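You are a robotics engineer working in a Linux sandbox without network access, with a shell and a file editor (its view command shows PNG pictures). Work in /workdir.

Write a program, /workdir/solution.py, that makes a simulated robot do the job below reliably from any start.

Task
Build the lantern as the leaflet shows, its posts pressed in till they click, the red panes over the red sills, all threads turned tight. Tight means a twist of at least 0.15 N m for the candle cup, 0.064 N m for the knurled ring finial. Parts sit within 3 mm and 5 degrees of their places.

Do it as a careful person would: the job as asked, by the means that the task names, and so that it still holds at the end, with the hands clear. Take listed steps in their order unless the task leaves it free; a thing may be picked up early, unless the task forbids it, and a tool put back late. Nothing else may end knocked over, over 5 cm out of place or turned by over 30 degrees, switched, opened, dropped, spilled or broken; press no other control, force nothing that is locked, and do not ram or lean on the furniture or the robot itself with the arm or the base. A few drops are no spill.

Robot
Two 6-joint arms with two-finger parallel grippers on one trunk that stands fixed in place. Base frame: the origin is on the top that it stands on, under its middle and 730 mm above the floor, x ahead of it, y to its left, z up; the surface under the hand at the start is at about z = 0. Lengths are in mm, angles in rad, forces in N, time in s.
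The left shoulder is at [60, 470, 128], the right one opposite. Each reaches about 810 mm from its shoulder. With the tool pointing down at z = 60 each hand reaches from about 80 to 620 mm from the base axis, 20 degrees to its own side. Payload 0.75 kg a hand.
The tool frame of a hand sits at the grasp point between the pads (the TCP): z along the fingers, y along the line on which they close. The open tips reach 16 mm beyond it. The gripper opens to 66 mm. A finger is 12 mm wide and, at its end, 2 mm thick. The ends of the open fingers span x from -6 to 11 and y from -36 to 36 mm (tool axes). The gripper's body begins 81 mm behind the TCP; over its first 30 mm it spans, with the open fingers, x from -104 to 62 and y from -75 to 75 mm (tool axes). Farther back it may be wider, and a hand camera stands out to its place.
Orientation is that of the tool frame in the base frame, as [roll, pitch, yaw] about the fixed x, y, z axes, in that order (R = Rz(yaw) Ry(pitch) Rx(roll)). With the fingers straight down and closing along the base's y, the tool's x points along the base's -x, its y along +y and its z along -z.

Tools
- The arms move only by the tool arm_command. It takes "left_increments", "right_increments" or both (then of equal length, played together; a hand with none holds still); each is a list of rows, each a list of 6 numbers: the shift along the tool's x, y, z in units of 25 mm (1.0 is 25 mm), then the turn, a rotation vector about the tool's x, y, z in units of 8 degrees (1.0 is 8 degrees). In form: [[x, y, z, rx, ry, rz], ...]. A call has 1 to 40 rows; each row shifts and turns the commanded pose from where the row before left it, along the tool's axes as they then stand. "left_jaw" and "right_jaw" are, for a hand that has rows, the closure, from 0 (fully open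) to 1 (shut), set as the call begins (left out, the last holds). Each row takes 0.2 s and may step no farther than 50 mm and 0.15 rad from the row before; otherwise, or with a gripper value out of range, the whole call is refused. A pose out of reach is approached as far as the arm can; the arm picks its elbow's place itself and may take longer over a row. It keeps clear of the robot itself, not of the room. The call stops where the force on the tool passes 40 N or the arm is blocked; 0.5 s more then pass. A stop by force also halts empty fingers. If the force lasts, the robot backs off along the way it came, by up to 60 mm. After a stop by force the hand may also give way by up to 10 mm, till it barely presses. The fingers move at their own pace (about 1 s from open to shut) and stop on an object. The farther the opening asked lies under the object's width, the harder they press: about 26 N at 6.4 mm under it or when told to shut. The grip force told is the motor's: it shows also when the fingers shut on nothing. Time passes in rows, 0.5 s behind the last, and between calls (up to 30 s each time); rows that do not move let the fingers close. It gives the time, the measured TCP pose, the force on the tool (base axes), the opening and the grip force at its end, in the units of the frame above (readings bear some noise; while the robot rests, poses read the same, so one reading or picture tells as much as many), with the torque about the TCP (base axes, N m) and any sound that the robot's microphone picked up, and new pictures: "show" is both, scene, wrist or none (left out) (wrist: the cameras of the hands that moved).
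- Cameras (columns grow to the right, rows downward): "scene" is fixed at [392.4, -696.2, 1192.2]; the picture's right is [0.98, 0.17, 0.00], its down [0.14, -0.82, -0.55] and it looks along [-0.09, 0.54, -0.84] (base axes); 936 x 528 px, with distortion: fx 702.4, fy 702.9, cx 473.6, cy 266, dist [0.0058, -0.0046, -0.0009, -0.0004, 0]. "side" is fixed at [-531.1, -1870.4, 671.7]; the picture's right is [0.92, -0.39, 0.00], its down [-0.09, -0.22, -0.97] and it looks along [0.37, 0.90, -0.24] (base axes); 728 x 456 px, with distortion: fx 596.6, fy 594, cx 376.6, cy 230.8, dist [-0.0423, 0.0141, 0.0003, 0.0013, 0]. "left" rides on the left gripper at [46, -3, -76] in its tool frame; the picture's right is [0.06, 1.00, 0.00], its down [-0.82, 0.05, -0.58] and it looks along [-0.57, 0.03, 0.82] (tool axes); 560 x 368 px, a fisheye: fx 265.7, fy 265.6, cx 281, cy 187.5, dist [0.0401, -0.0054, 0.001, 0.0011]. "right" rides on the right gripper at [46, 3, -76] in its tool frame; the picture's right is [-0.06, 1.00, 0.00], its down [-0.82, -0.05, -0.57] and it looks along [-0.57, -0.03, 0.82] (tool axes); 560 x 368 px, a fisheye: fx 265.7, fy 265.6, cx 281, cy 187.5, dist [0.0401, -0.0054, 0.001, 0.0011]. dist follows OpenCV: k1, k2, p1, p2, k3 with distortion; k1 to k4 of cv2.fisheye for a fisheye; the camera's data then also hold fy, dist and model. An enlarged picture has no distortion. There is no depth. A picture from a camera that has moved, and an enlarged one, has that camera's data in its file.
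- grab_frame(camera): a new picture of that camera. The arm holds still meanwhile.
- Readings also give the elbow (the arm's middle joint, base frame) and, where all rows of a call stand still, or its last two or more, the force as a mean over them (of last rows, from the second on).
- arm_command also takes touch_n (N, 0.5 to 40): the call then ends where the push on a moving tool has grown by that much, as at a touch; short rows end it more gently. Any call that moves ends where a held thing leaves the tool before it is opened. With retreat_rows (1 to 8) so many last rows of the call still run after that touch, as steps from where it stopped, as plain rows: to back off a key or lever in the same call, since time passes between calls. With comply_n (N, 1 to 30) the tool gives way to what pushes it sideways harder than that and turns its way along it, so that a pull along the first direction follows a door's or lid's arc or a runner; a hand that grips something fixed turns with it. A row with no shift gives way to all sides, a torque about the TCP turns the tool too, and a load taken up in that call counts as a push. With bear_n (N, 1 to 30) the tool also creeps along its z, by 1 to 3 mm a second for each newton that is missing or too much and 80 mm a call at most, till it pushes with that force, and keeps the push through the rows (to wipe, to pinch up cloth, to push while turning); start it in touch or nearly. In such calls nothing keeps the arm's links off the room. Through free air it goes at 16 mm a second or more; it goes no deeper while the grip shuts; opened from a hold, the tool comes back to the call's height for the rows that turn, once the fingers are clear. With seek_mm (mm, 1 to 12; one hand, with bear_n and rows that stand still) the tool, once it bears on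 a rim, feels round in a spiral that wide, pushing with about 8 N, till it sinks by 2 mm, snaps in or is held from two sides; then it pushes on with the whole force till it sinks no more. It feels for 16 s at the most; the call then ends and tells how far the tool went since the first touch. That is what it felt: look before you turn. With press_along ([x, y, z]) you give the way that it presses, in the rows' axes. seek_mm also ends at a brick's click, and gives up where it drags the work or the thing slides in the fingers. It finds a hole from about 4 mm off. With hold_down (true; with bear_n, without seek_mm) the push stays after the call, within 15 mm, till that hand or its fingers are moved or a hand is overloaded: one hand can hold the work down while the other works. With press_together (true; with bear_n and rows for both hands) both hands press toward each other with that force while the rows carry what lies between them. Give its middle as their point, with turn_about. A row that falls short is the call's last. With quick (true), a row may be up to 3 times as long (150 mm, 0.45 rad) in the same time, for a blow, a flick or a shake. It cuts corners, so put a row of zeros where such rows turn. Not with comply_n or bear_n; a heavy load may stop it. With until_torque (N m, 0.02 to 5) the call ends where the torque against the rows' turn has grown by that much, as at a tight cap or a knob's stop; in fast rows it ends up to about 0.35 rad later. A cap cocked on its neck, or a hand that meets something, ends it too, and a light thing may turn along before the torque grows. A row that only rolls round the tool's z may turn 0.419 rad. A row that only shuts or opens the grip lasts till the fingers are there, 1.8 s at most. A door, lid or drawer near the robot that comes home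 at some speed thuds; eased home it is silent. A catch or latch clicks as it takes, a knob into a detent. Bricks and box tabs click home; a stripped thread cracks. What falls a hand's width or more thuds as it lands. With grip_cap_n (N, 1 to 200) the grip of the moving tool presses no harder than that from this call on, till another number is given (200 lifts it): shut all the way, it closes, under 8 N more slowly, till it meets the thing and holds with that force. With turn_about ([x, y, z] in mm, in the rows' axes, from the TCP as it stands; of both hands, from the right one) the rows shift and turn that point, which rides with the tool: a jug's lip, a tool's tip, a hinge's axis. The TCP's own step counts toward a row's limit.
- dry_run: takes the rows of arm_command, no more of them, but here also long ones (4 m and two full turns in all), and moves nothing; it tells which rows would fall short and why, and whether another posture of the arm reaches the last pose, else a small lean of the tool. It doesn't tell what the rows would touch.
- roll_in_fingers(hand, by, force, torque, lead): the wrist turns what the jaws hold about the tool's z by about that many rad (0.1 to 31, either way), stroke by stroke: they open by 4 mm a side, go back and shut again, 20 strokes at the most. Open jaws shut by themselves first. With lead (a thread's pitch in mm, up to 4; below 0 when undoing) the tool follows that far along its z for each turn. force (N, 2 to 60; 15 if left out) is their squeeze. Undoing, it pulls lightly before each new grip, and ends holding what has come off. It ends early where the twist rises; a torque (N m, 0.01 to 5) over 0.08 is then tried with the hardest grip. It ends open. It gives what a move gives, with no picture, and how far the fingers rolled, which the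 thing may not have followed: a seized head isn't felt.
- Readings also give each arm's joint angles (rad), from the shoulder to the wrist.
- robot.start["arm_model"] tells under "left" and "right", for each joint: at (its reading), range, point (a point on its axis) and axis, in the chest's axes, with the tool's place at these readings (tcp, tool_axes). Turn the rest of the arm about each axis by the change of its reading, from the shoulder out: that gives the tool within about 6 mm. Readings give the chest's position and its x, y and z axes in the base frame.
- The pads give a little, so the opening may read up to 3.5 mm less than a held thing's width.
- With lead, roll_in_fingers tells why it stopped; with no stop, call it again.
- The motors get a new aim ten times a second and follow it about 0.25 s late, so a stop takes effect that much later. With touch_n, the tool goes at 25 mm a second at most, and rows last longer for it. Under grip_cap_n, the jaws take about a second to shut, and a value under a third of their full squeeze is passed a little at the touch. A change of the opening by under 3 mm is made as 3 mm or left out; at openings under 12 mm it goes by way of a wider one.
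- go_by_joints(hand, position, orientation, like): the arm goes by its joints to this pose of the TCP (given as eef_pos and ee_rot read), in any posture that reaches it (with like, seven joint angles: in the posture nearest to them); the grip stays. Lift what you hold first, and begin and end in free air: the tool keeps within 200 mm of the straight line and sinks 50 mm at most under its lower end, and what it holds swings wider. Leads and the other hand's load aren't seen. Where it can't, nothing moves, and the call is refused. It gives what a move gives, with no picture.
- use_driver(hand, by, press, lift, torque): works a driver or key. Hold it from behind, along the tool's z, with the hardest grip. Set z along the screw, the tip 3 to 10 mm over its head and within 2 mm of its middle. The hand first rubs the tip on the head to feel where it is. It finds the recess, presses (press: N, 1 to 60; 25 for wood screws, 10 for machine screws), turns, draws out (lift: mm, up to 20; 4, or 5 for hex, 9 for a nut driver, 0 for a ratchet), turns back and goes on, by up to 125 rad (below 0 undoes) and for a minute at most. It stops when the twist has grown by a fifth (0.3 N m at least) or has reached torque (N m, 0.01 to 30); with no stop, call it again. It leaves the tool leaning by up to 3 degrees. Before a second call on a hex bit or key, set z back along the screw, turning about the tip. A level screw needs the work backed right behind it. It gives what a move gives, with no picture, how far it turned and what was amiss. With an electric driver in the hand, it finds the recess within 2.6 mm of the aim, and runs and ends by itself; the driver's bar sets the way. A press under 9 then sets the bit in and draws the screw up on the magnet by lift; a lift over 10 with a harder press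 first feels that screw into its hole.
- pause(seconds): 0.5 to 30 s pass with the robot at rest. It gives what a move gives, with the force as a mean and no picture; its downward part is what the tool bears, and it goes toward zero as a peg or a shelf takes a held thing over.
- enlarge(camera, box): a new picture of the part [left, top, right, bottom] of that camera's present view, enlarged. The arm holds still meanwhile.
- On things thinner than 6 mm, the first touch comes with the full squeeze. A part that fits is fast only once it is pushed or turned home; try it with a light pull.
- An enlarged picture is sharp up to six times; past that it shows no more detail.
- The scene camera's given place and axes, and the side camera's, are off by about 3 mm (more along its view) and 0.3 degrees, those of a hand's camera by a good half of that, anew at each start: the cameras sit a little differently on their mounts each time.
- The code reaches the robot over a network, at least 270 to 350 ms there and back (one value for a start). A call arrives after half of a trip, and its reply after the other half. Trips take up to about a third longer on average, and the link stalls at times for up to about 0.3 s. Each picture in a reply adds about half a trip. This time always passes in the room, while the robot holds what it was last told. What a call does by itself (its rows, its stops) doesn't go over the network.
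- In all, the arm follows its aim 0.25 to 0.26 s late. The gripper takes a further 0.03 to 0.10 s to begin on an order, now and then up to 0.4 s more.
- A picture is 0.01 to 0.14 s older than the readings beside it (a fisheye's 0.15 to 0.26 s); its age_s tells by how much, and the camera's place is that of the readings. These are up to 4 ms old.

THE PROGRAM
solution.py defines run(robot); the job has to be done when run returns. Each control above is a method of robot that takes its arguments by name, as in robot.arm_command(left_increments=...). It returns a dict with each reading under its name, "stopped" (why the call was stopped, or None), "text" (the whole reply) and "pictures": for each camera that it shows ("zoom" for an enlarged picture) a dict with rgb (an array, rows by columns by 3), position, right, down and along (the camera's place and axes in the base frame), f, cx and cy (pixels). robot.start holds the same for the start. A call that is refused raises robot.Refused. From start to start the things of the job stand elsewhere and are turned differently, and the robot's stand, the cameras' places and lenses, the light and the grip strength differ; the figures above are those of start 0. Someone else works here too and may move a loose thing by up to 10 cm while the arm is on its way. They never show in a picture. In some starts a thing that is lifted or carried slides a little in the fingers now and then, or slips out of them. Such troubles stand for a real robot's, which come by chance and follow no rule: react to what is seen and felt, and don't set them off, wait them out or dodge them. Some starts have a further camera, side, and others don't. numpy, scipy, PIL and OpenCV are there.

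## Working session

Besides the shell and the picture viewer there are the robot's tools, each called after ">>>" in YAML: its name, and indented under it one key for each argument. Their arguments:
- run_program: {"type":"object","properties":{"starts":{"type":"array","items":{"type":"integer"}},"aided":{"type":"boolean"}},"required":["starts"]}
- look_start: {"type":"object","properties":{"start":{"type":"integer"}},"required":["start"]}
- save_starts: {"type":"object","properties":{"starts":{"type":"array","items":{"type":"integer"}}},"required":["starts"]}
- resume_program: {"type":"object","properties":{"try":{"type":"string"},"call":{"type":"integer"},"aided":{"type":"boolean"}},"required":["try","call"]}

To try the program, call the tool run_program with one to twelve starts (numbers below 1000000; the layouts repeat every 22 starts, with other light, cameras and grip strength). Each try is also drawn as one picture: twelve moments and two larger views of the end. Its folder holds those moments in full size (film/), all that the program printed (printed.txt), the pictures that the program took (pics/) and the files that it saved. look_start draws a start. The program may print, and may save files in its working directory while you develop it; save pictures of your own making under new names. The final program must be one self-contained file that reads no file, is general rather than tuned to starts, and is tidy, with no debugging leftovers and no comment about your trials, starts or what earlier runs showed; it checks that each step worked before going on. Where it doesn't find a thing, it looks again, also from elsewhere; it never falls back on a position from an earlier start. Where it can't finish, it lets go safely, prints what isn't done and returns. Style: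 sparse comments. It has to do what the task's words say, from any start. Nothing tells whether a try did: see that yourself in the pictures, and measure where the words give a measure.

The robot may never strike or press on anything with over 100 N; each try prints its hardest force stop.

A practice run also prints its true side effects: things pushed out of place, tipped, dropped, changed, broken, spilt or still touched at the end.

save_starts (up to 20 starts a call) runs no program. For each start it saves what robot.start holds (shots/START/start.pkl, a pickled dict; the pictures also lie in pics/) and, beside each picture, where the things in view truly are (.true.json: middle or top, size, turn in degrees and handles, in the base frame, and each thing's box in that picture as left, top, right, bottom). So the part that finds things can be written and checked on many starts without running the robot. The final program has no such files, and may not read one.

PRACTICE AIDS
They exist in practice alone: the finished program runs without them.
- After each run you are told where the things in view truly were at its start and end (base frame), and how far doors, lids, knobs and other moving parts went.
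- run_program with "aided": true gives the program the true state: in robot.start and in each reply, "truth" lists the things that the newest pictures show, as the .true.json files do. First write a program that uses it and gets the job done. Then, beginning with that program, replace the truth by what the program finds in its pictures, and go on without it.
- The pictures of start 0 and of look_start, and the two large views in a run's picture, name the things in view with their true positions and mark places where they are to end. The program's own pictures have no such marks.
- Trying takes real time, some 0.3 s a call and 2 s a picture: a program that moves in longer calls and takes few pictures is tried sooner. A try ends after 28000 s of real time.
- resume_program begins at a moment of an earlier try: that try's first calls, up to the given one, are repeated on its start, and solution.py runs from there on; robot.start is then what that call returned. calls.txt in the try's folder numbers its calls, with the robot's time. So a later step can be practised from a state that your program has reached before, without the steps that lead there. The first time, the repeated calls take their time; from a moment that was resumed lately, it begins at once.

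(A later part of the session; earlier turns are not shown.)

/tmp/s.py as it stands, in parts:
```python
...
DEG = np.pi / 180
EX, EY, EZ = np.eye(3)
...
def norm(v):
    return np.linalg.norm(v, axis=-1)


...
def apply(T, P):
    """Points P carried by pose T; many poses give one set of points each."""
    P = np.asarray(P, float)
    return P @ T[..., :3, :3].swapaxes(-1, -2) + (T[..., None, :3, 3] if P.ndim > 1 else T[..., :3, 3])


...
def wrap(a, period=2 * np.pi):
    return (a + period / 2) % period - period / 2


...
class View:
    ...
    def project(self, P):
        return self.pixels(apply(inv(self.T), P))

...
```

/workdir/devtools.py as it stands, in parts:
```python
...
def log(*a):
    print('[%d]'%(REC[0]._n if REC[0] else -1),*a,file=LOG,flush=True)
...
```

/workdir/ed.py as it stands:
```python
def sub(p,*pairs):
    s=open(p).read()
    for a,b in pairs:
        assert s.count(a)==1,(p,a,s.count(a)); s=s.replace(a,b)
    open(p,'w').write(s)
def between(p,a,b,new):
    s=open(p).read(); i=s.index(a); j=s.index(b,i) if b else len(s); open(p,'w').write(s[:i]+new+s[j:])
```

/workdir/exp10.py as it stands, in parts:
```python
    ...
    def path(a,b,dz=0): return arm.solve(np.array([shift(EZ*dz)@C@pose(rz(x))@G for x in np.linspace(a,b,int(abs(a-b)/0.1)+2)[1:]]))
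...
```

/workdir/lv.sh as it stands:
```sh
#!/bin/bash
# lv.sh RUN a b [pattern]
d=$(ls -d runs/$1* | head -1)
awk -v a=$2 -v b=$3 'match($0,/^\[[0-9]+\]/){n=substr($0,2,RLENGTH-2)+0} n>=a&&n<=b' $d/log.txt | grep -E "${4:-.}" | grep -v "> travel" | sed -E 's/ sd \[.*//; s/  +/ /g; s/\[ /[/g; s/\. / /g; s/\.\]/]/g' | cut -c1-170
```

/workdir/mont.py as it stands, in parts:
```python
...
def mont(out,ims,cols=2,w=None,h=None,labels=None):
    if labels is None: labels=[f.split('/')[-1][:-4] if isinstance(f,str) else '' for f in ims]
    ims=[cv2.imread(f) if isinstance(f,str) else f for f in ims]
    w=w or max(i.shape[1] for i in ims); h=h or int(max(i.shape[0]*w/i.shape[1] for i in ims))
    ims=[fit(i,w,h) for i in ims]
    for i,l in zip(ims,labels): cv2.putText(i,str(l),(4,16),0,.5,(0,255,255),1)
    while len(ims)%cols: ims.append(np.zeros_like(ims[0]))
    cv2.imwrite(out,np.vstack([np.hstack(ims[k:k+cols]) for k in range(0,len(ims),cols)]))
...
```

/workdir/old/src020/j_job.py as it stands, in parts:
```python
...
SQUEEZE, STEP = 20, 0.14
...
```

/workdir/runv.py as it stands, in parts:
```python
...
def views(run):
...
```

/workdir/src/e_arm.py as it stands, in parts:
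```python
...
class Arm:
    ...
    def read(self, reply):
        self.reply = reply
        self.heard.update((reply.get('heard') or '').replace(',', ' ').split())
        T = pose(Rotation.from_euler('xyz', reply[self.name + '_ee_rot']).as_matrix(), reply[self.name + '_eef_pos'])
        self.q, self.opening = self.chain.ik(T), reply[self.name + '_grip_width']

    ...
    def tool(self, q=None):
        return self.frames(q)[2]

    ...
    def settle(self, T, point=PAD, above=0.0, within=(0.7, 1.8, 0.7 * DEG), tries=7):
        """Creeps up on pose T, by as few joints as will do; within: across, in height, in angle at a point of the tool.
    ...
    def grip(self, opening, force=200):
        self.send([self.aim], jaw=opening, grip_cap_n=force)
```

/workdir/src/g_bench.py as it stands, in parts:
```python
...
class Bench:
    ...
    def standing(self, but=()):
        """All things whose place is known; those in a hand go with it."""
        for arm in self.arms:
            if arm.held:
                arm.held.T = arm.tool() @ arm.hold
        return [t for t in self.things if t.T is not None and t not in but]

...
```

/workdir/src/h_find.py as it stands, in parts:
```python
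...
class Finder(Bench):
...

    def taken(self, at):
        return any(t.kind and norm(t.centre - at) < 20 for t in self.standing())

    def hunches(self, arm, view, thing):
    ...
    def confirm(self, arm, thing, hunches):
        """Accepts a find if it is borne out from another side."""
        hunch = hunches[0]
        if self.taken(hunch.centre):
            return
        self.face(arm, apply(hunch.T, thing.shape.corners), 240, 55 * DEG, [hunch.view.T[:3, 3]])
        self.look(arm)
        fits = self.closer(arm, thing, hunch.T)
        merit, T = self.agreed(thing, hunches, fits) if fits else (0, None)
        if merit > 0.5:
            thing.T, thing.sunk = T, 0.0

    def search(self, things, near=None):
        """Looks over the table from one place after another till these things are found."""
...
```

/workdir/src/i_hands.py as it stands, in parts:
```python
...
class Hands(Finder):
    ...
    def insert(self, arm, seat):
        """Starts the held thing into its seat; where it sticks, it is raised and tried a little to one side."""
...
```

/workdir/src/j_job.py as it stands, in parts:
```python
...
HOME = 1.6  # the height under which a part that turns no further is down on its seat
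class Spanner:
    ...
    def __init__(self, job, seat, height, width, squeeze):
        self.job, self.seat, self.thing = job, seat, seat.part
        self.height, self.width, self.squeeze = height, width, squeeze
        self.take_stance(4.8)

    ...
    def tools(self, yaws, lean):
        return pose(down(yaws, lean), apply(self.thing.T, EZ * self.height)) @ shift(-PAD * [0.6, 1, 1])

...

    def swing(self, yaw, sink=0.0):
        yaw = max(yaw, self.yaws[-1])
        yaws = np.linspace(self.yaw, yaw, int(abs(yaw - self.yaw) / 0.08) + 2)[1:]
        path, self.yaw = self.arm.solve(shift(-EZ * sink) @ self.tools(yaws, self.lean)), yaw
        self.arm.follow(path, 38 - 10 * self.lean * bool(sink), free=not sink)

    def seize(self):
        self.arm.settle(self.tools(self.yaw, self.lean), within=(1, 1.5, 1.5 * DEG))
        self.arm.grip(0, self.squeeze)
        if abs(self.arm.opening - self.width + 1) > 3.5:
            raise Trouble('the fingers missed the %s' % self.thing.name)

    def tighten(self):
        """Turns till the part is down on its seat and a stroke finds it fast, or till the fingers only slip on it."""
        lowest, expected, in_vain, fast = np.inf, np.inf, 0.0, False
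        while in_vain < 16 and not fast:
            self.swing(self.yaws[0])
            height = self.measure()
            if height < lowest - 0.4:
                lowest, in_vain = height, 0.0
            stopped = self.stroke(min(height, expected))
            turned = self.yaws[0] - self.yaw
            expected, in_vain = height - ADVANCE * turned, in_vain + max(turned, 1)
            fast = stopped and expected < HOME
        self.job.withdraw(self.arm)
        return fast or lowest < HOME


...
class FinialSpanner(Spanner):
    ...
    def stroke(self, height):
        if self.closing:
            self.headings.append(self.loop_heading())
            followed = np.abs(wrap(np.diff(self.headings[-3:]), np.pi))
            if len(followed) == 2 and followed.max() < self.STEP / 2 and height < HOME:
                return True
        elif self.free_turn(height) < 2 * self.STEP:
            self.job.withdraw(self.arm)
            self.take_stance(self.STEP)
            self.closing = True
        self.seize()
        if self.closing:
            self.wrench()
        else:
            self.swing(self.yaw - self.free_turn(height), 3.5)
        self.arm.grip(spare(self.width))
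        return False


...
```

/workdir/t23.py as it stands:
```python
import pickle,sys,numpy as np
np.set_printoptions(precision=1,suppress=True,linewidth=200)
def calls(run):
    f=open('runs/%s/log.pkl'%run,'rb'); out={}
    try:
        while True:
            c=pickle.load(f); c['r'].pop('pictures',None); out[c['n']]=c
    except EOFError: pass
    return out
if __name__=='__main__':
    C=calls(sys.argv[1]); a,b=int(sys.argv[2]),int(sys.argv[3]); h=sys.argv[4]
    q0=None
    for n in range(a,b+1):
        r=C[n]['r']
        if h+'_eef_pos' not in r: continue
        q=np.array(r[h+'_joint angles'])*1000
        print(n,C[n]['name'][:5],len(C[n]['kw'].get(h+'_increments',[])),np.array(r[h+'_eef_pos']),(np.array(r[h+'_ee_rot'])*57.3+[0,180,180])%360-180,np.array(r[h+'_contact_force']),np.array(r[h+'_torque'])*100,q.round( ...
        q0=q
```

```bash
cd /workdir && cat > t24.py <<'EOF'
from t23 import *
import re,glob,os
for d in sorted(glob.glob('runs/02[67]*')):
    run=os.path.basename(d); txt=open(d+'/log.txt').read()
    lags=[(int(a),float(b)) for a,b in re.findall(r'\[(\d+)\]\s+=lag (\S+)',txt)]
    grips=[(int(a),h,float(w)) for a,h,w in re.findall(r'\[(\d+)\]\s+=grip (\w+) \(0, 17\) (\S+)',txt)]
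    if not lags: continue
    C=calls(run); s=''
    for n,h,w in grips[-6:]:
        r=C[n+1]['r']; lag=[l for m,l in lags if m>n][0]
        s+=' | w%.1f>%.1f T%.2f L%5.2f'%(w,r[h+'_grip_width'],r[h+'_torque'][2],lag)
    print(run[9:].rjust(3),h[0],'F%.0f'%r[h+'_grasp_force'],s)
EOF
python t24.py
```

```text
 75 l F16  | w23.7>23.7 T0.03 L 0.43 | w22.8>22.8 T0.06 L 0.47 | w23.7>23.7 T0.05 L 0.44 | w23.1>22.8 T0.13 L 0.32 | w23.7>22.8 T0.08 L 0.03 | w23.7>22.8 T0.09 L 0.02
 76 l F14  | w23.1>22.9 T0.02 L 0.47 | w23.7>23.7 T0.03 L 0.39 | w25.0>25.0 T0.05 L 0.40 | w23.7>23.4 T0.14 L 0.54 | w23.7>23.4 T0.16 L 0.21 | w23.4>23.4 T0.17 L-0.00
 78 l F15  | w23.4>23.5 T0.03 L 0.42 | w24.2>24.2 T0.01 L 0.43 | w23.3>23.3 T-0.02 L 0.46 | w23.5>23.5 T0.14 L 0.44 | w23.5>22.9 T0.22 L 0.16 | w23.8>22.9 T0.21 L 0.00
 79 l F14  | w23.5>23.5 T0.06 L 0.47 | w23.5>23.5 T0.04 L 0.46 | w23.5>23.5 T0.02 L 0.45 | w22.8>22.8 T0.11 L 0.44 | w23.8>22.8 T0.08 L 0.03 | w23.8>22.8 T0.10 L 0.01
 80 l F16  | w23.2>23.0 T0.04 L 0.41 | w23.4>23.2 T0.05 L 0.46 | w23.6>23.6 T0.11 L 0.42 | w23.2>23.6 T0.20 L 0.35 | w24.7>23.4 T0.23 L-0.06 | w24.5>23.6 T0.24 L 0.05
 82 l F16  | w25.5>25.5 T0.01 L 0.47 | w23.7>23.7 T0.03 L 0.46 | w23.7>23.7 T0.03 L 0.47 | w23.3>22.9 T0.10 L 0.38 | w23.7>23.7 T0.11 L 0.18 | w22.6>23.7 T0.09 L-0.00
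 84 l F16  | w24.6>24.4 T0.01 L 0.39 | w24.6>24.4 T0.01 L 0.45 | w23.5>23.5 T0.03 L 0.45 | w23.0>23.2 T0.09 L 0.42 | w23.8>22.7 T0.22 L 0.10 | w23.8>22.7 T0.23 L-0.00
 87 l F16  | w23.1>23.0 T0.04 L 0.46 | w23.3>23.3 T-0.01 L 0.48 | w23.7>23.7 T0.08 L 0.41 | w23.3>23.7 T0.18 L 0.25 | w25.2>23.5 T0.12 L 0.01 | w24.8>23.7 T0.17 L 0.00
 88 l F17  | w23.6>23.6 T0.04 L 0.44 | w23.2>23.2 T0.03 L 0.42 | w23.2>23.2 T0.01 L 0.45 | w24.8>24.5 T0.11 L 0.42 | w24.2>24.5 T0.11 L 0.08 | w24.2>24.5 T0.13 L 0.00
 90 l F15  | w23.2>23.2 T0.00 L 0.46 | w23.6>23.6 T0.02 L 0.42 | w24.8>24.8 T0.04 L 0.41 | w23.6>23.6 T0.13 L 0.44 | w23.6>23.8 T0.13 L 0.04 | w23.6>23.6 T0.16 L-0.01
 92 l F15  | w23.4>23.1 T0.02 L 0.37 | w23.4>22.8 T0.04 L 0.57 | w23.7>23.7 T0.07 L 0.39 | w23.4>23.4 T0.14 L 0.31 | w24.9>23.4 T0.12 L 0.03 | w24.6>23.1 T0.07 L 0.02
 93 l F15  | w25.5>25.5 T0.05 L 0.36 | w24.0>23.4 T0.02 L 0.51 | w23.7>23.7 T0.08 L 0.47 | w23.4>22.8 T0.14 L 0.25 | w23.7>22.8 T0.10 L 0.08 | w23.7>22.8 T0.08 L 0.03
103 l F18  | w23.6>23.6 T0.01 L 0.48 | w23.8>23.8 T0.01 L 0.46 | w23.0>23.0 T0.10 L 0.46 | w23.4>23.6 T0.12 L 0.29 | w23.0>23.6 T0.27 L-0.00 | w23.0>23.8 T0.18 L-0.00
105 l F15  | w23.8>23.3 T0.05 L 0.48 | w23.5>23.5 T0.06 L 0.47 | w23.3>22.9 T0.12 L 0.37 | w23.5>23.8 T0.11 L 0.27 | w22.9>23.8 T0.14 L 0.00 | w22.9>23.8 T0.09 L 0.00
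107 l F17  | w23.3>23.3 T0.02 L 0.45 | w24.4>24.4 T0.05 L 0.43 | w23.7>23.3 T0.01 L 0.45 | w23.7>23.7 T0.08 L 0.41 | w22.9>23.3 T0.19 L 0.17 | w23.7>23.3 T0.21 L-0.01
108 l F16  | w24.9>24.8 T0.04 L 0.42 | w23.3>23.2 T0.04 L 0.50 | w23.5>23.5 T0.07 L 0.46 | w23.1>22.8 T0.15 L 0.28 | w23.6>22.7 T0.18 L-0.11 | w23.6>22.7 T0.14 L 0.15
111 l F15  | w23.1>22.8 T0.01 L 0.41 | w22.8>22.8 T0.05 L 0.56 | w23.8>23.4 T0.02 L 0.35 | w23.1>23.1 T0.03 L 0.47 | w24.5>23.4 T0.12 L 0.15 | w25.5>24.5 T0.11 L 0.17
113 r F15  | w25.1>24.6 T0.00 L 0.41 | w23.2>23.1 T0.03 L 0.53 | w23.7>23.7 T0.02 L 0.43 | w23.2>23.0 T0.17 L 0.27 | w23.8>23.0 T0.15 L 0.01 | w23.8>22.8 T0.16 L-0.03
114 l F15  | w23.0>23.0 T-0.01 L 0.47 | w23.8>23.8 T0.04 L 0.46 | w23.0>23.0 T-0.02 L 0.43 | w23.6>23.6 T0.11 L 0.47 | w24.9>23.2 T0.13 L 0.16 | w25.3>24.1 T-0.04 L 0.18
 94 l F17  | w23.0>23.0 T0.06 L 0.34 | w23.4>23.4 T0.02 L 0.59 | w23.8>23.0 T0.05 L 0.17 | w23.8>23.8 T0.13 L 0.23 | w23.8>23.8 T0.11 L 0.05 | w23.8>23.8 T0.16 L-0.06Traceback (most recent call last):
  File "/workdir/t24.py", line 10, in <module>
    r=C[n+1]['r']; lag=[l for m,l in lags if m>n][0]
                       ~~~~~~~~~~~~~~~~~~~~~~~~~~^^^
IndexError: list index out of range
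```

```bash
cd /workdir && export OMP_NUM_THREADS=1 OPENBLAS_NUM_THREADS=1; cat > t25.py <<'EOF'
from runv import *
ims=[];labels=[]
for run,ns in (('027_start114',(810,815,820,827)),('027_start111',(969,975,981,991)),('027_start108',(918,924,930,935))):
    V=views(run)
    for n in ns:
        v=V[n]; T=v.fits[0][1]; uv=v.project(apply(T,EZ*20)).astype(int)
        ims.append(cv2.resize(v.rgb[max(uv[1]-90,0):uv[1]+70,uv[0]-90:uv[0]+90,::-1],None,fx=2,fy=2,interpolation=cv2.INTER_CUBIC)); labels.append(n)
mont('v/a.png',ims,4,360,labels=labels)
EOF
python t25.py; python t23.py 027_start114 808 829 left
```

```text
808 arm_c 3 [361.8  43.1 237.2] [ -5.9  16.9 105. ] [-3.7  5.1 -3.4] [-12.  -7.   5.] [ 953.  372.    0. 1059.    5. 1398. -342.]
809 arm_c 7 [361.1  40.7 245.2] [ -6.8  20.7 130.3] [-2.9  5.5 -2.6] [-8. -2. -3.] [  72.  -14.    0.   11. -181.  -21.  525.]
811 arm_c 3 [361.3  40.6 245.4] [ -6.9  20.6 130.4] [-2.6  4.4 -1.2] [-9.  3. -3.] [ 1.  2.  0. -4. -2.  5.  2.]
812 arm_c 8 [361.9  42.6 242. ] [ -6.3  17.5 105.3] [-3.1  5.   0.1] [-16.   2.  11.] [ -70.    7.    0.  -12.  178.   16. -518.]
813 arm_c 3 [362.   42.5 241.5] [ -6.4  17.4 104.7] [0.2 0.1 1.7] [7. 1. 2.] [ 0.  1.  0.  0.  0.  0. -9.]
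814 arm_c 7 [362.   40.7 244.9] [ -7.   20.6 130.5] [-3.3  6.6 -2.9] [-10.  -1.  -2.] [  69.   -7.    0.   11. -180.  -16.  529.]
816 arm_c 3 [361.9  40.6 245. ] [ -7.   20.7 130.5] [-1.4  2.4  1.2] [5. 3. 1.] [ 1.  0.  0.  0. -2.  0.  0.]
817 arm_c 8 [362.2  41.6 239.9] [ -6.3  17.5 105. ] [-3.2  3.2  1. ] [  6. -11.  13.] [ -70.    7.    0.   -6.  182.    7. -522.]
818 arm_c 3 [362.3  41.2 238.8] [ -6.3  17.4 105. ] [-1.8  3.3 -1. ] [-4. -3. -1.] [ 0.  2.  0.  0.  0.  0. -2.]
819 arm_c 7 [361.2  40.1 242.9] [ -6.6  20.4 130.5] [-3.   6.6 -3.4] [-12.  -2.   0.] [  69.   -9.    0.   11. -173.  -10.  520.]
821 arm_c 5 [361.   41.7 244.9] [ -6.9  20.2 130.5] [ 0.   0.5 -3.3] [-8. -3. -3.] [ 0.  0.  0. -7. -3. 10.  2.]
822 arm_c 5 [362.1  40.6 246.5] [ -6.9  20.7 130.6] [-1.6  2.6 -1.8] [ 8.  8. -2.] [ 0.  0.  0. -4. -2. -3.  2.]
823 arm_c 3 [362.9  39.6 247. ] [ -6.9  21.2 130.7] [ 1.3  0.2 -0.3] [ 4.  3. -3.] [ 0.  0.  0.  2. -4. -9.  3.]
824 arm_c 8 [363.2  39.2 243.7] [ -6.5  18.9 105.3] [-0.7  0.3  2.7] [-7.  4. -4.] [ -69.    2.    0.    0.  185.   -7. -518.]
825 arm_c 3 [364.4  39.6 240.2] [ -6.7  18.3 105.3] [-0.6  0.7  0.2] [-6. -6.  1.] [ 0.  5.  0.  0. -6.  4.  0.]
826 arm_c 7 [361.2  39.6 242.5] [ -6.8  20.9 130.4] [-3.2  5.2 -3. ] [-9.  2. -7.] [  70.  -10.    0.   19. -175.   -9.  515.]
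828 arm_c 7 [349.1  52.1 288. ] [ -6.8  21.  130.8] [-0.1  0.9 -2.8] [-5. -7. -3.] [  11.  -33.    0. -103.   -4.  134.   -5.]
```

View /workdir/v/a.png

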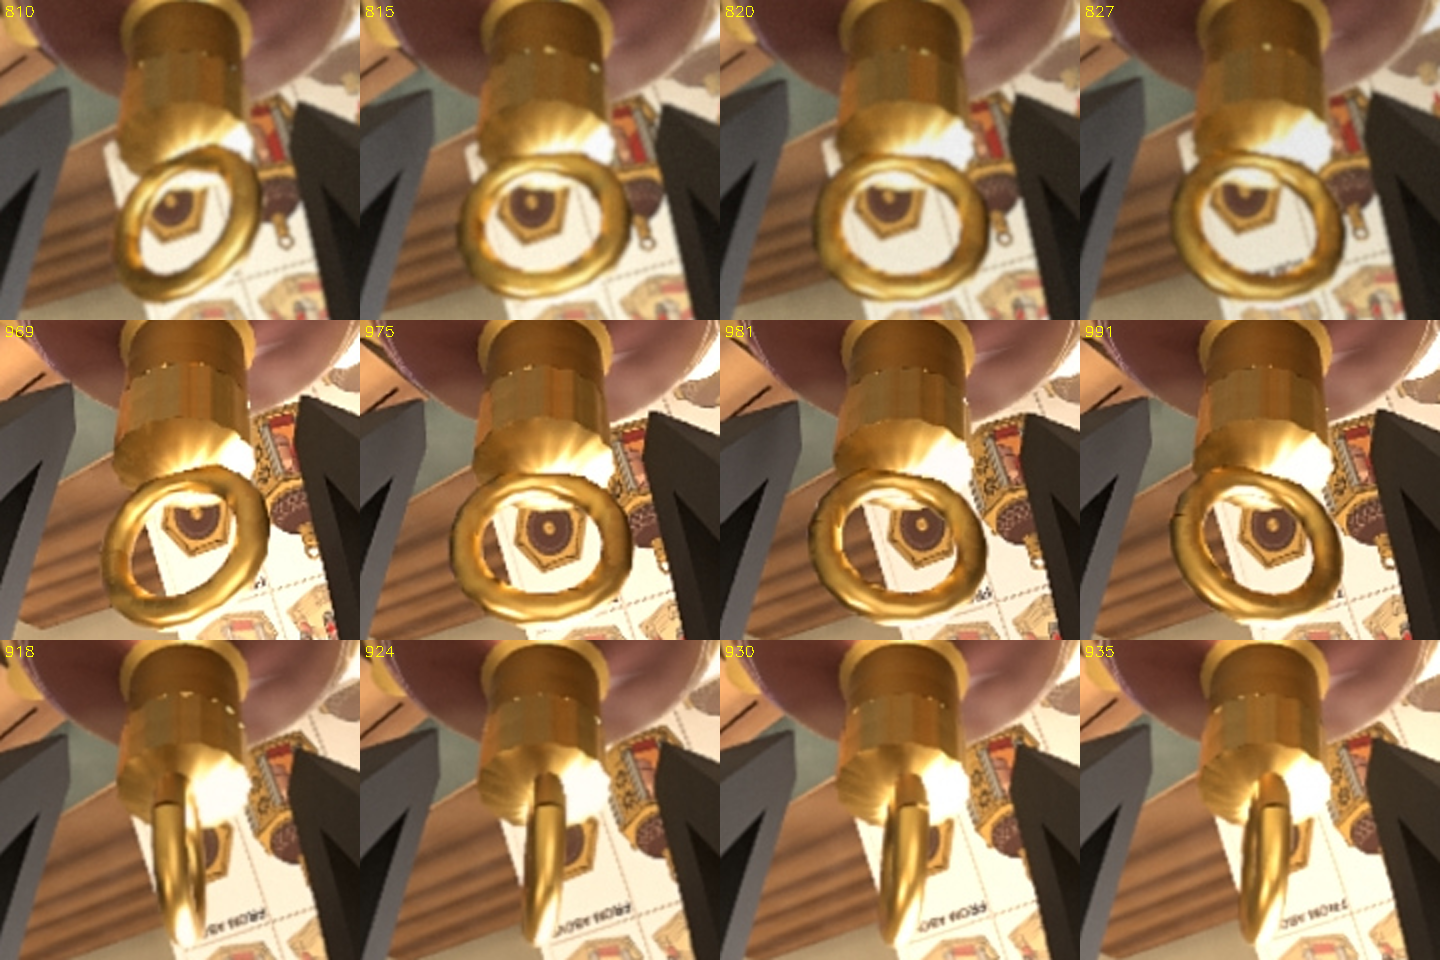

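```bash
cd /workdir && export OMP_NUM_THREADS=1 OPENBLAS_NUM_THREADS=1; cat > /tmp/e.py <<'EOF'
import sys; sys.path.insert(0,'/workdir')
from ed import *
sub('src/j_job.py',("in_vain + max(turned, 1)","in_vain + max(turned, 0.4)"),
('''            followed = np.abs(wrap(np.diff(self.headings[-3:]), np.pi))
            if len(followed) == 2 and followed.max() < self.STEP / 2 and height < HOME:
''','''            followed = np.abs(wrap(np.subtract(self.headings[-3:], self.headings[-1]), np.pi))
            if len(followed) == 3 and followed.max() < self.STEP / 2 and height < HOME:
'''),
('''    def swing(self, yaw, sink=0.0):
        yaw = max(yaw, self.yaws[-1])
''','''    def swing(self, yaw, sink=0.0):
        """Turns the hand to a yaw; with sink, it aims that much lower than where it seized the part."""
        yaw, sink = max(yaw, self.yaws[-1]), sink and sink + self.sag
'''),
('''        self.height, self.width, self.squeeze = height, width, squeeze
''','''        self.height, self.width, self.squeeze, self.sag = height, width, squeeze, 0.0
'''),
('''        self.arm.settle(self.tools(self.yaw, self.lean), within=(1, 1.5, 1.5 * DEG))
        self.arm.grip(0, self.squeeze)
''','''        tool = self.tools(self.yaw, self.lean)
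        self.arm.settle(tool, within=(1, 1.5, 1.5 * DEG))
        self.arm.grip(0, self.squeeze)
        self.sag = max(tool[2, 3] - self.arm.tool()[2, 3], 0)
'''))
sub('src/h_find.py',('''    def taken(self, at):
        return any(t.kind and norm(t.centre - at) < 20 for t in self.standing())
''','''    def taken(self, at, height=20):
        return any(t.kind and norm((t.centre - at) / [20, 20, height]) < 1 for t in self.standing())
'''),
("        if merit > 0.5:\n","        if merit > (0.75 if self.taken(hunch.centre, 45) else 0.5):\n"))
EOF
python /tmp/e.py
for d in runs/027*; do n=$(grep -m1 "STEP 1 " $d/log.txt | sed 's/^\[\([0-9]*\)\].*/\1/'); echo -n "$d "; ./lv.sh $(basename $d) 0 $n "=feel|=stroke True" | awk '{printf "%s ",$3}'; echo; done
cat > t25.py <<'EOF'
from runv import *
import re,glob,os
ims=[];labels=[]
for d in sorted(glob.glob('runs/%s*'%sys.argv[1])):
    run=os.path.basename(d); m=re.search(r'\[(\d+)\] STEP 2 ',open(d+'/log.txt').read())
    if not m: continue
    n=int(m[1]); v=views(run)[n]; ims.append(v.rgb[...,::-1].copy()); labels.append(run[9:])
mont('v/a.png',ims,6,240,labels=labels)
EOF
python t25.py 027
```

```text
runs/027_start103 0.21 0.26 0.45 0.02 True 
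runs/027_start105 0.27 -0.01 True 
runs/027_start107 0.25 0.29 0.03 True 
runs/027_start108 0.24 0.30 0.01 True 
runs/027_start111 0.24 0.28 0.02 True 
runs/027_start113 0.17 0.24 0.26 -0.00 True 
runs/027_start114 0.25 0.04 True 
runs/027_start94 0.22 0.24 0.35 0.02 True 
runs/027_start95 0.24 0.02 True 
runs/027_start96 0.28 0.02 True 
runs/027_start98 0.25 0.28 -0.00 True 
runs/027_start99 0.21 0.25 0.42 0.01 True 
```

View /workdir/v/a.png

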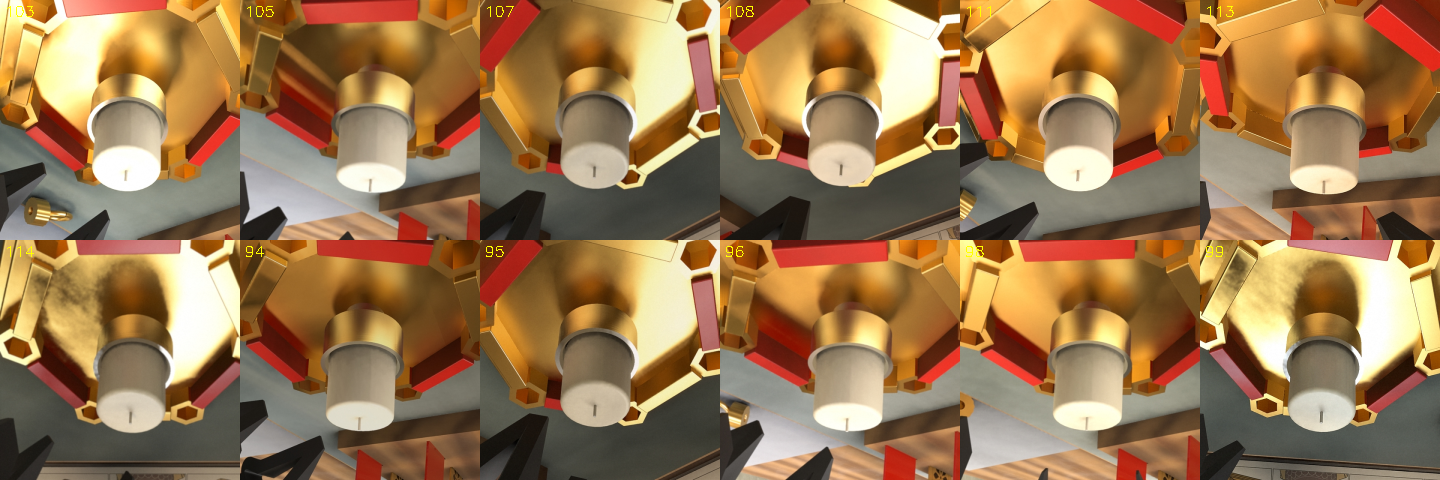

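```bash
cd /workdir && for d in runs/025*; do echo "== $d $(tail -1 $d/printed.txt | cut -c1-400)"; grep -E "DROP.*pane|hand_over" $d/log.txt | cut -c1-90 | head -8; done; diff <(cat old/src025/i_hands.py) src/i_hands.py | head -150
```

```text
== runs/025_start0 FAILED ['post'] 6 83:post slipped; 222:post slipped; 233:no way to grip post; 234:no way to grip post; 235:no way to grip post; 236:no way to grip post
== runs/025_start1 FAILED ['post'] 7 106:post slipped; 257:post slipped; 445:post is nowhere to be seen; 520:post is nowhere to be seen
== runs/025_start10 FAILED ['post'] 7 93:post slipped; 191:post slipped; 384:post is nowhere to be seen; 465:post is nowhere to be seen
== runs/025_start11 FAILED ['post'] 7 98:post slipped; 194:left arm was stopped in row 7 (left hand; 212:post slipped; 363:post is not where it was; 394:post slipped; 483:post has not clicked; 518:post has not clicked; 522:post has left its place
== runs/025_start2 FAILED ['post'] 7 84:post slipped; 178:post slipped; 291:post slipped; 304:left arm was stopped in row 6 (left hand; 330:left arm was stopped in row 8 (left hand; 347:left arm was stopped in row 4 (left hand; 353:left arm was stopped in row 3 (left hand
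== runs/025_start3 FAILED ['post'] 7 93:post slipped; 184:post slipped; 235:post slipped; 253:no way to grip post; 254:no way to grip post; 255:no way to grip post; 256:no way to grip post
== runs/025_start4 FAILED ['red pane', 'brass pane'] 13 83:post slipped; 173:post slipped; 249:right arm was stopped in row 7 (right ha; 279:post slipped; 388:red pane slipped; 410:red pane cannot be seen at its place; 416:red pane cannot be seen at its place; 422:red pane cannot be seen at its place; 447:red pane cannot be seen at its place; 476:red pane cannot be put in as it is held; 478:red pane cannot be put in
[385] DROP red pane 0 [ 249. -155.  107.]
[620] DROP brass pane 25 [ 315. -252.  103.]
[690] DROP red pane 25 [ 326. -164.  103.]
[752] > hand_over brass pane 
[752] ! trouble in hand_over no way to grip the brass pane
[755] > hand_over brass pane 
[755] ! trouble in hand_over no way to grip the brass pane
[758] > hand_over brass pane 
== runs/025_start5 FAILED ['brass pane', 'red pane'] 12 89:post slipped; 213:post slipped; 289:post slipped; 380:brass pane slipped; 469:brass pane slipped; 509:fingers missed brass pane; 527:fingers missed brass pane; 545:fingers missed brass pane; 565:fingers missed brass pane; 581:red pane slipped; 599:no way to grip red pane; 600:no way to grip red pane; 601:no way to grip red pane; 602:no way to grip red pane
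[377] DROP brass pane 60 [ 281. -241.  104.]
[466] DROP brass pane 60 [ 356. -241.   98.]
[502] > hand_over brass pane 
[509] ! trouble in hand_over the fingers missed the brass pane
[519] > hand_over brass pane 
[527] ! trouble in hand_over the fingers missed the brass pane
[537] > hand_over brass pane 
[545] ! trouble in hand_over the fingers missed the brass pane
== runs/025_start6 FAILED ['post'] 6 93:post slipped; 427:left arm was stopped in row 8 (left hand; 532:post slipped; 698:post is nowhere to be seen; 864:post is nowhere to be seen
== runs/025_start7 FAILED ['post'] 6 91:post slipped; 285:left arm was stopped in row 9 (left hand; 343:post slipped; 362:post cannot be seen at its place; 449:post does not go in; 506:post is not where it was; 529:left arm was stopped in row 5 (left hand
== runs/025_start8 FAILED ['post'] 7 102:post slipped; 210:post slipped; 434:post is nowhere to be seen; 515:post is not where it was; 539:post slipped; 615:left arm was stopped in row 1 (left hand; 618:no way to grip post
== runs/025_start9 
17c17
<     Coming down, the part meets it at height depth, is caught below height entry, and is let go at height drop or lower."""
---
>     Coming down, the part meets it at height depth, is caught below entry, and is let go at drop or lower."""
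113c113,116
<             if not fit.sound and (width > THIN or fit.score < 0.5):
---
>             if fit.sound or (width < THIN and fit.score > 0.5):
>                 roll = rotvec(thing.T[:3, :3].T @ fit.T[:3, :3])[2] * thing.spin.any()
>                 thing.T, G = fit.T, pose(rz(-roll)) @ G
>             elif width > THIN:  # a thin thing, seen on edge, may not show at all
116,117d118
<             roll = rotvec(thing.T[:3, :3].T @ fit.T[:3, :3])[2] * thing.spin.any()
<             thing.T, G = fit.T, pose(rz(-roll)) @ G
119c120
<                 giver.hold = inv(giver.tool()) @ fit.T
---
>                 giver.hold = inv(giver.tool()) @ thing.T
123a125,128
>     def note_home(self, thing):
>         board = self.things[0]
>         thing.home = Seat(board, inv(board.T) @ thing.T @ thing.kind.turns, thing.sunk, thing.sunk - 3, 30)
> 
125c130
<         G, giver, board = self.approach(thing, arm, G, width), self.holder(), self.things[0]
---
>         G, giver = self.approach(thing, arm, G, width), self.holder()
135,136c140,141
<         if thing.sunk or thing.kind is not PANES:
<             thing.home = Seat(board, inv(board.T) @ thing.T @ thing.kind.turns, thing.sunk, thing.sunk - 3, 30)
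---
>         if thing.kind is not PANES:
>             self.note_home(thing)
151c156
<     def gauge(self, arm, view, noise):
---
>     def gauge(self, arm, view, noise, slips=3):
155c160
<         fit = fit_widely(view, [(arm.held.shape, T)], T, doubt, doubt + self.slip(arm, 3), others, 0.75)
---
>         fit = fit_widely(view, [(arm.held.shape, T)], T, doubt, doubt + self.slip(arm, slips), others, 0.75)
181c186
<             if view.placed and self.gauge(arm, view, carry([0.25, 0.25, 4, skew, skew, 0.002], sight, T)):
---
>             if view.placed and self.gauge(arm, view, carry([0.25, 0.25, 4, skew, skew, 0.002], sight, T), 3 + attempt):
339c344
<         """Takes a fallen pane any way it can be taken, and passes it from hand to hand till the grip serves its seat."""
---
>         """Takes a fallen pane any way it can, and passes it from hand to hand till the grip serves its seat."""
370,371c375
<             arm.least_opening = max(arm.opening - 5, 0.3)
<             if arm.opening < 0.3:
---
>             if arm.opening < max(arm.least_opening / 2, 0.3):
374a379
>             arm.least_opening = max(arm.opening - 5, 0.3)
```

```bash
cd /workdir && export OMP_NUM_THREADS=1 OPENBLAS_NUM_THREADS=1; cat > t26.py <<'EOF'
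from t23 import *
import re,glob,os
for d in sorted(sum([glob.glob('runs/%s*'%k) for k in ('012','013','016','017','018','020','025','026','027')],[])):
    run=os.path.basename(d)
    if not os.path.exists(d+'/log.txt'): continue
    txt=open(d+'/log.txt').read()
    ev=[int(a) for a in re.findall(r'\[(\d+)\]\s+!! \w+ stopped.*held thing left',txt)]
    takes=[(int(a),b,c) for a,b,c in re.findall(r'\[(\d+)\] > take ([a-z ]+?) (left|right)',txt)]
    print(run,len(takes),'takes',end=' ')
    if ev: C=calls(run)
    for n in ev:
        t=[x for x in takes if x[0]<n][-1]; h=t[2]
        g=[m for m in range(t[0],n) if C[m]['kw'].get(h+'_jaw',0)==1]
        if not g: continue
        r=C[n]['r']; r0=C[g[0]]['r']
        print('\n    ',n,t[1],h,'calls after grip',n-g[0],'dt %.1f'%(r['clock']-r0['clock']),'moved',np.subtract(r[h+'_eef_pos'],r0[h+'_eef_pos']).round(),end='')
    print()
EOF
python t26.py | grep -B1 "^   " | grep -v "^--"; python t26.py | grep -c takes
```

```text
016_start21 18 takes 
     359 post left calls after grip 21 dt 40.3 moved [  24. -266.   39.]
017_start31 13 takes 
     148 candle cup left calls after grip 93 dt 272.5 moved [ 284. -236.   20.]
018_start38 19 takes 
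     841 finial left calls after grip 3 dt 5.8 moved [  3.  49. 120.]
018_start45 18 takes 
     910 finial right calls after grip 67 dt 180.5 moved [-56. -20.  42.]
018_start47 21 takes 
     393 post left calls after grip 1 dt 2.5 moved [-1.  0. 35.]
     905 crown ring left calls after grip 3 dt 6.4 moved [  5.  -0. 143.]
020_start61 23 takes 
     93 candle cup left calls after grip 3 dt 5.8 moved [ 7. 28. 99.]
     619 red pane right calls after grip 1 dt 2.6 moved [-1. -0. 37.]
025_start11 13 takes 
     194 post left calls after grip 1 dt 2.5 moved [-0.  1. 34.]
025_start2 9 takes 
     368 post left calls after grip 83 dt 158.8 moved [ 72. 123. -22.]
025_start4 19 takes 
     249 post right calls after grip 1 dt 2.7 moved [ 1.  0. 23.]
025_start6 7 takes 
     427 post left calls after grip 1 dt 2.6 moved [-2.  0. 34.]
025_start7 9 takes 
     529 post left calls after grip 3 dt 5.3 moved [ 3. -3. 82.]
026_start80 19 takes 
     491 red pane left calls after grip 1 dt 2.3 moved [-3.  0. 44.]
026_start93 17 takes 
     303 post left calls after grip 21 dt 38.8 moved [ 104. -192.   34.]
027_start94 19 takes 
     416 post left calls after grip 1 dt 2.0 moved [-1.  1. 35.]
027_start95 18 takes 
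     188 candle right calls after grip 4 dt 10.5 moved [ 20.  10. 131.]
027_start96 20 takes 
     70 candle cup left calls after grip 3 dt 6.5 moved [ 158. -109.  102.]
     728 finial right calls after grip 4 dt 9.7 moved [ 20. -15. 124.]
93
```

```bash
cd /workdir && for d in runs/025*; do echo "== $d"; grep -E "DROP|TRUTH|! trouble in mount|STEP" $d/log.txt | grep -A0 -E "DROP|TRUTH|trouble" | sed -E "s/\('fluted post', \[[0-9.]*, [0-9.-]*, (73|82).0\], [^)]*\),? ?//g; s/\('[a-z ]*', \[[0-9.]*, [0-9.-]*, (60|85).0\], [^)]*\),? ?//g; s/! trouble in mount//; s/stopped in row [0-9]* \([a-z]* hand\)://" | cut -c1-130 | grep -v slipped| head -24; done
```

```text
== runs/025_start0
[80] DROP post 25 [297. 267. 109.]
[83] TRUTH [('fluted post', [296.0, 179.0, 33.0], 76), ]
--
[219] DROP post 60 [232. 260. 106.]
[222] TRUTH [('fluted post', [262.0, 116.0, 23.0], 93), ('fluted post', [266.0, 179.0, 20.0], 91), ]
[233]  no way to grip the post
[234]  no way to grip the post
[235]  no way to grip the post
[236]  no way to grip the post
== runs/025_start1
[103] DROP post 25 [331. 305. 107.]
[106] TRUTH []
--
[254] DROP post 60 [264. 246. 107.]
[257] TRUTH []
--
[445]  the post is nowhere to be seen
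[520]  the post is nowhere to be seen
== runs/025_start10
[90] DROP post 60 [311. 253. 107.]
[93] TRUTH []
--
[188] DROP post 60 [246. 311. 109.]
[191] TRUTH []
--
[384]  the post is nowhere to be seen
[465]  the post is nowhere to be seen
== runs/025_start11
[95] DROP post 25 [278. 196. 104.]
[98] TRUTH []
--
[194]  the left arm was  the held thing left the tool; the commanded pose is now the measured one
[209] DROP post 60 [217. 257. 109.]
[212] TRUTH []
--
[363]  the post is not where it was
[391] DROP post 60 [173. 108.  43.]
[394] TRUTH [('fluted post', [234.0, 119.0, 23.0], 93), ]
[483]  the post has not clicked
[518]  the post has not clicked
[522]  the post has left its place
== runs/025_start2
[81] DROP post 25 [325. 231. 106.]
[84] TRUTH [('fluted post', [421.0, 216.0, 26.0], 97), ]
--
[175] DROP post 25 [259. 232. 108.]
[178] TRUTH [('fluted post', [421.0, 216.0, 26.0], 97), ]
--
[288] DROP post 0 [151. -60.  86.]
[291] TRUTH [('fluted post', [154.0, -59.0, 63.0], 0), ]
[304]  the left arm was  the force on the tool passed its limit at 40 N (the readings are from after the stop); the commanded pose
[330]  the left arm was  the force on the tool passed its limit at 40 N (the readings are from after the stop); the commanded pose
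[347]  the left arm was  the force on the tool passed its limit at 47 N (the readings are from after the stop); the commanded pose
[353]  the left arm was  the force on the tool passed its limit at 54 N (the readings are from after the stop); the commanded pose
== runs/025_start3
[90] DROP post 0 [357. 211. 106.]
[93] TRUTH []
--
[181] DROP post 0 [304. 279. 107.]
[184] TRUTH []
--
[232] DROP post 60 [294. 218. 107.]
[235] TRUTH [('fluted post', [55.0, 92.0, 10.0], 91), ]
[253]  no way to grip the post
[254]  no way to grip the post
[255]  no way to grip the post
[256]  no way to grip the post
== runs/025_start4
[80] DROP post 25 [333. 265. 107.]
[83] TRUTH []
--
[170] DROP post 25 [263. 212. 107.]
[173] TRUTH [('fluted post', [264.0, 123.0, 20.0], 91), ]
--
[249]  the right arm was  the held thing left the tool; the commanded pose is now the measured one
[276] DROP post 60 [154. -75.  29.]
[279] TRUTH [('fluted post', [207.0, -22.0, 20.0], 91), ]
--
[385] DROP red pane 0 [ 249. -155.  107.]
[388] TRUTH [('red glass pane', [247.0, -160.0, 67.0], 22), ]
[410]  the red pane cannot be seen at its place
[416]  the red pane cannot be seen at its place
[422]  the red pane cannot be seen at its place
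[447]  the red pane cannot be seen at its place
--
[476]  the red pane cannot be put in as it is held
[478]  the red pane cannot be put in as it is held
[480]  the red pane cannot be put in as it is held
--
[620] DROP brass pane 25 [ 315. -252.  103.]
[623] TRUTH []
--
== runs/025_start5
[86] DROP post 25 [344. 274. 107.]
[89] TRUTH []
--
[210] DROP post 25 [362. 253. 108.]
[213] TRUTH [('fluted post', [438.0, 224.0, 26.0], 97), ]
--
[286] DROP post 60 [183.  -0.  87.]
[289] TRUTH []
--
[377] DROP brass pane 60 [ 281. -241.  104.]
[380] TRUTH [('brass flower panel', [249.0, -178.0, 25.0], 110), ]
--
[466] DROP brass pane 60 [ 356. -241.   98.]
[469] TRUTH [('brass flower panel', [242.0, -178.0, 22.0], 110), ('brass flower panel', [293.0, -170.0, 40.0], 80), ]
[509]  the fingers missed the brass pane
[527]  the fingers missed the brass pane
[545]  the fingers missed the brass pane
[565]  the fingers missed the brass pane
--
[578] DROP red pane 60 [ 365. -153.  106.]
[581] TRUTH [('brass flower panel', [242.0, -178.0, 22.0], 110), ('red glass pane', [335.0, -59.0, 11.0], 90), ('brass flower pane
[599]  no way to grip the red pane
[600]  no way to grip the red pane
[601]  no way to grip the red pane
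== runs/025_start6
[90] DROP post 0 [300. 254. 106.]
[93] TRUTH [('fluted post', [277.0, 315.0, 32.0], 91), ]
--
[427]  the left arm was  the held thing left the tool; the commanded pose is now the measured one
[529] DROP post 25 [232. 312. 109.]
[532] TRUTH [('fluted post', [276.0, 315.0, 32.0], 91), ]
[698]  the post is nowhere to be seen
[864]  the post is nowhere to be seen
== runs/025_start7
[88] DROP post 60 [268. 284. 106.]
[91] TRUTH []
--
[285]  the left arm was  the force on the tool passed its limit at 40 N (the readings are from after the stop); the commanded pose
--
[340] DROP post 0 [264. 221. 107.]
[343] TRUTH [('fluted post', [386.0, 275.0, 27.0], 99), ]
[362]  the post cannot be seen at its place
[449]  the post does not go in
[506]  the post is not where it was
[529]  the left arm was  the held thing left the tool; the commanded pose is now the measured one
== runs/025_start8
[99] DROP post 60 [309. 296. 107.]
[102] TRUTH []
--
[207] DROP post 0 [240. 351. 109.]
[210] TRUTH [('fluted post', [176.0, 336.0, 22.0], 104), ]
--
[434]  the post is nowhere to be seen
[515]  the post is not where it was
[536] DROP post 25 [184.  51.  33.]
[539] TRUTH [('fluted post', [199.0, 69.0, 10.0], 91), ]
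[615]  the left arm was  the force on the tool passed its limit at 45 N (the readings are from after the stop); the commanded pose
[618]  no way to grip the post
== runs/025_start9
[96] DROP post 0 [311. 293. 107.]
[99] TRUTH [('fluted post', [255.0, 264.0, 32.0], 91), ]
--
[451] DROP post 25 [248. 289. 111.]
[454] TRUTH [('fluted post', [269.0, 267.0, 104.0], 1), ('fluted post', [255.0, 264.0, 32.0], 91), ]
[548]  the post cannot be seen at its place
[634]  the post cannot be seen at its place
```

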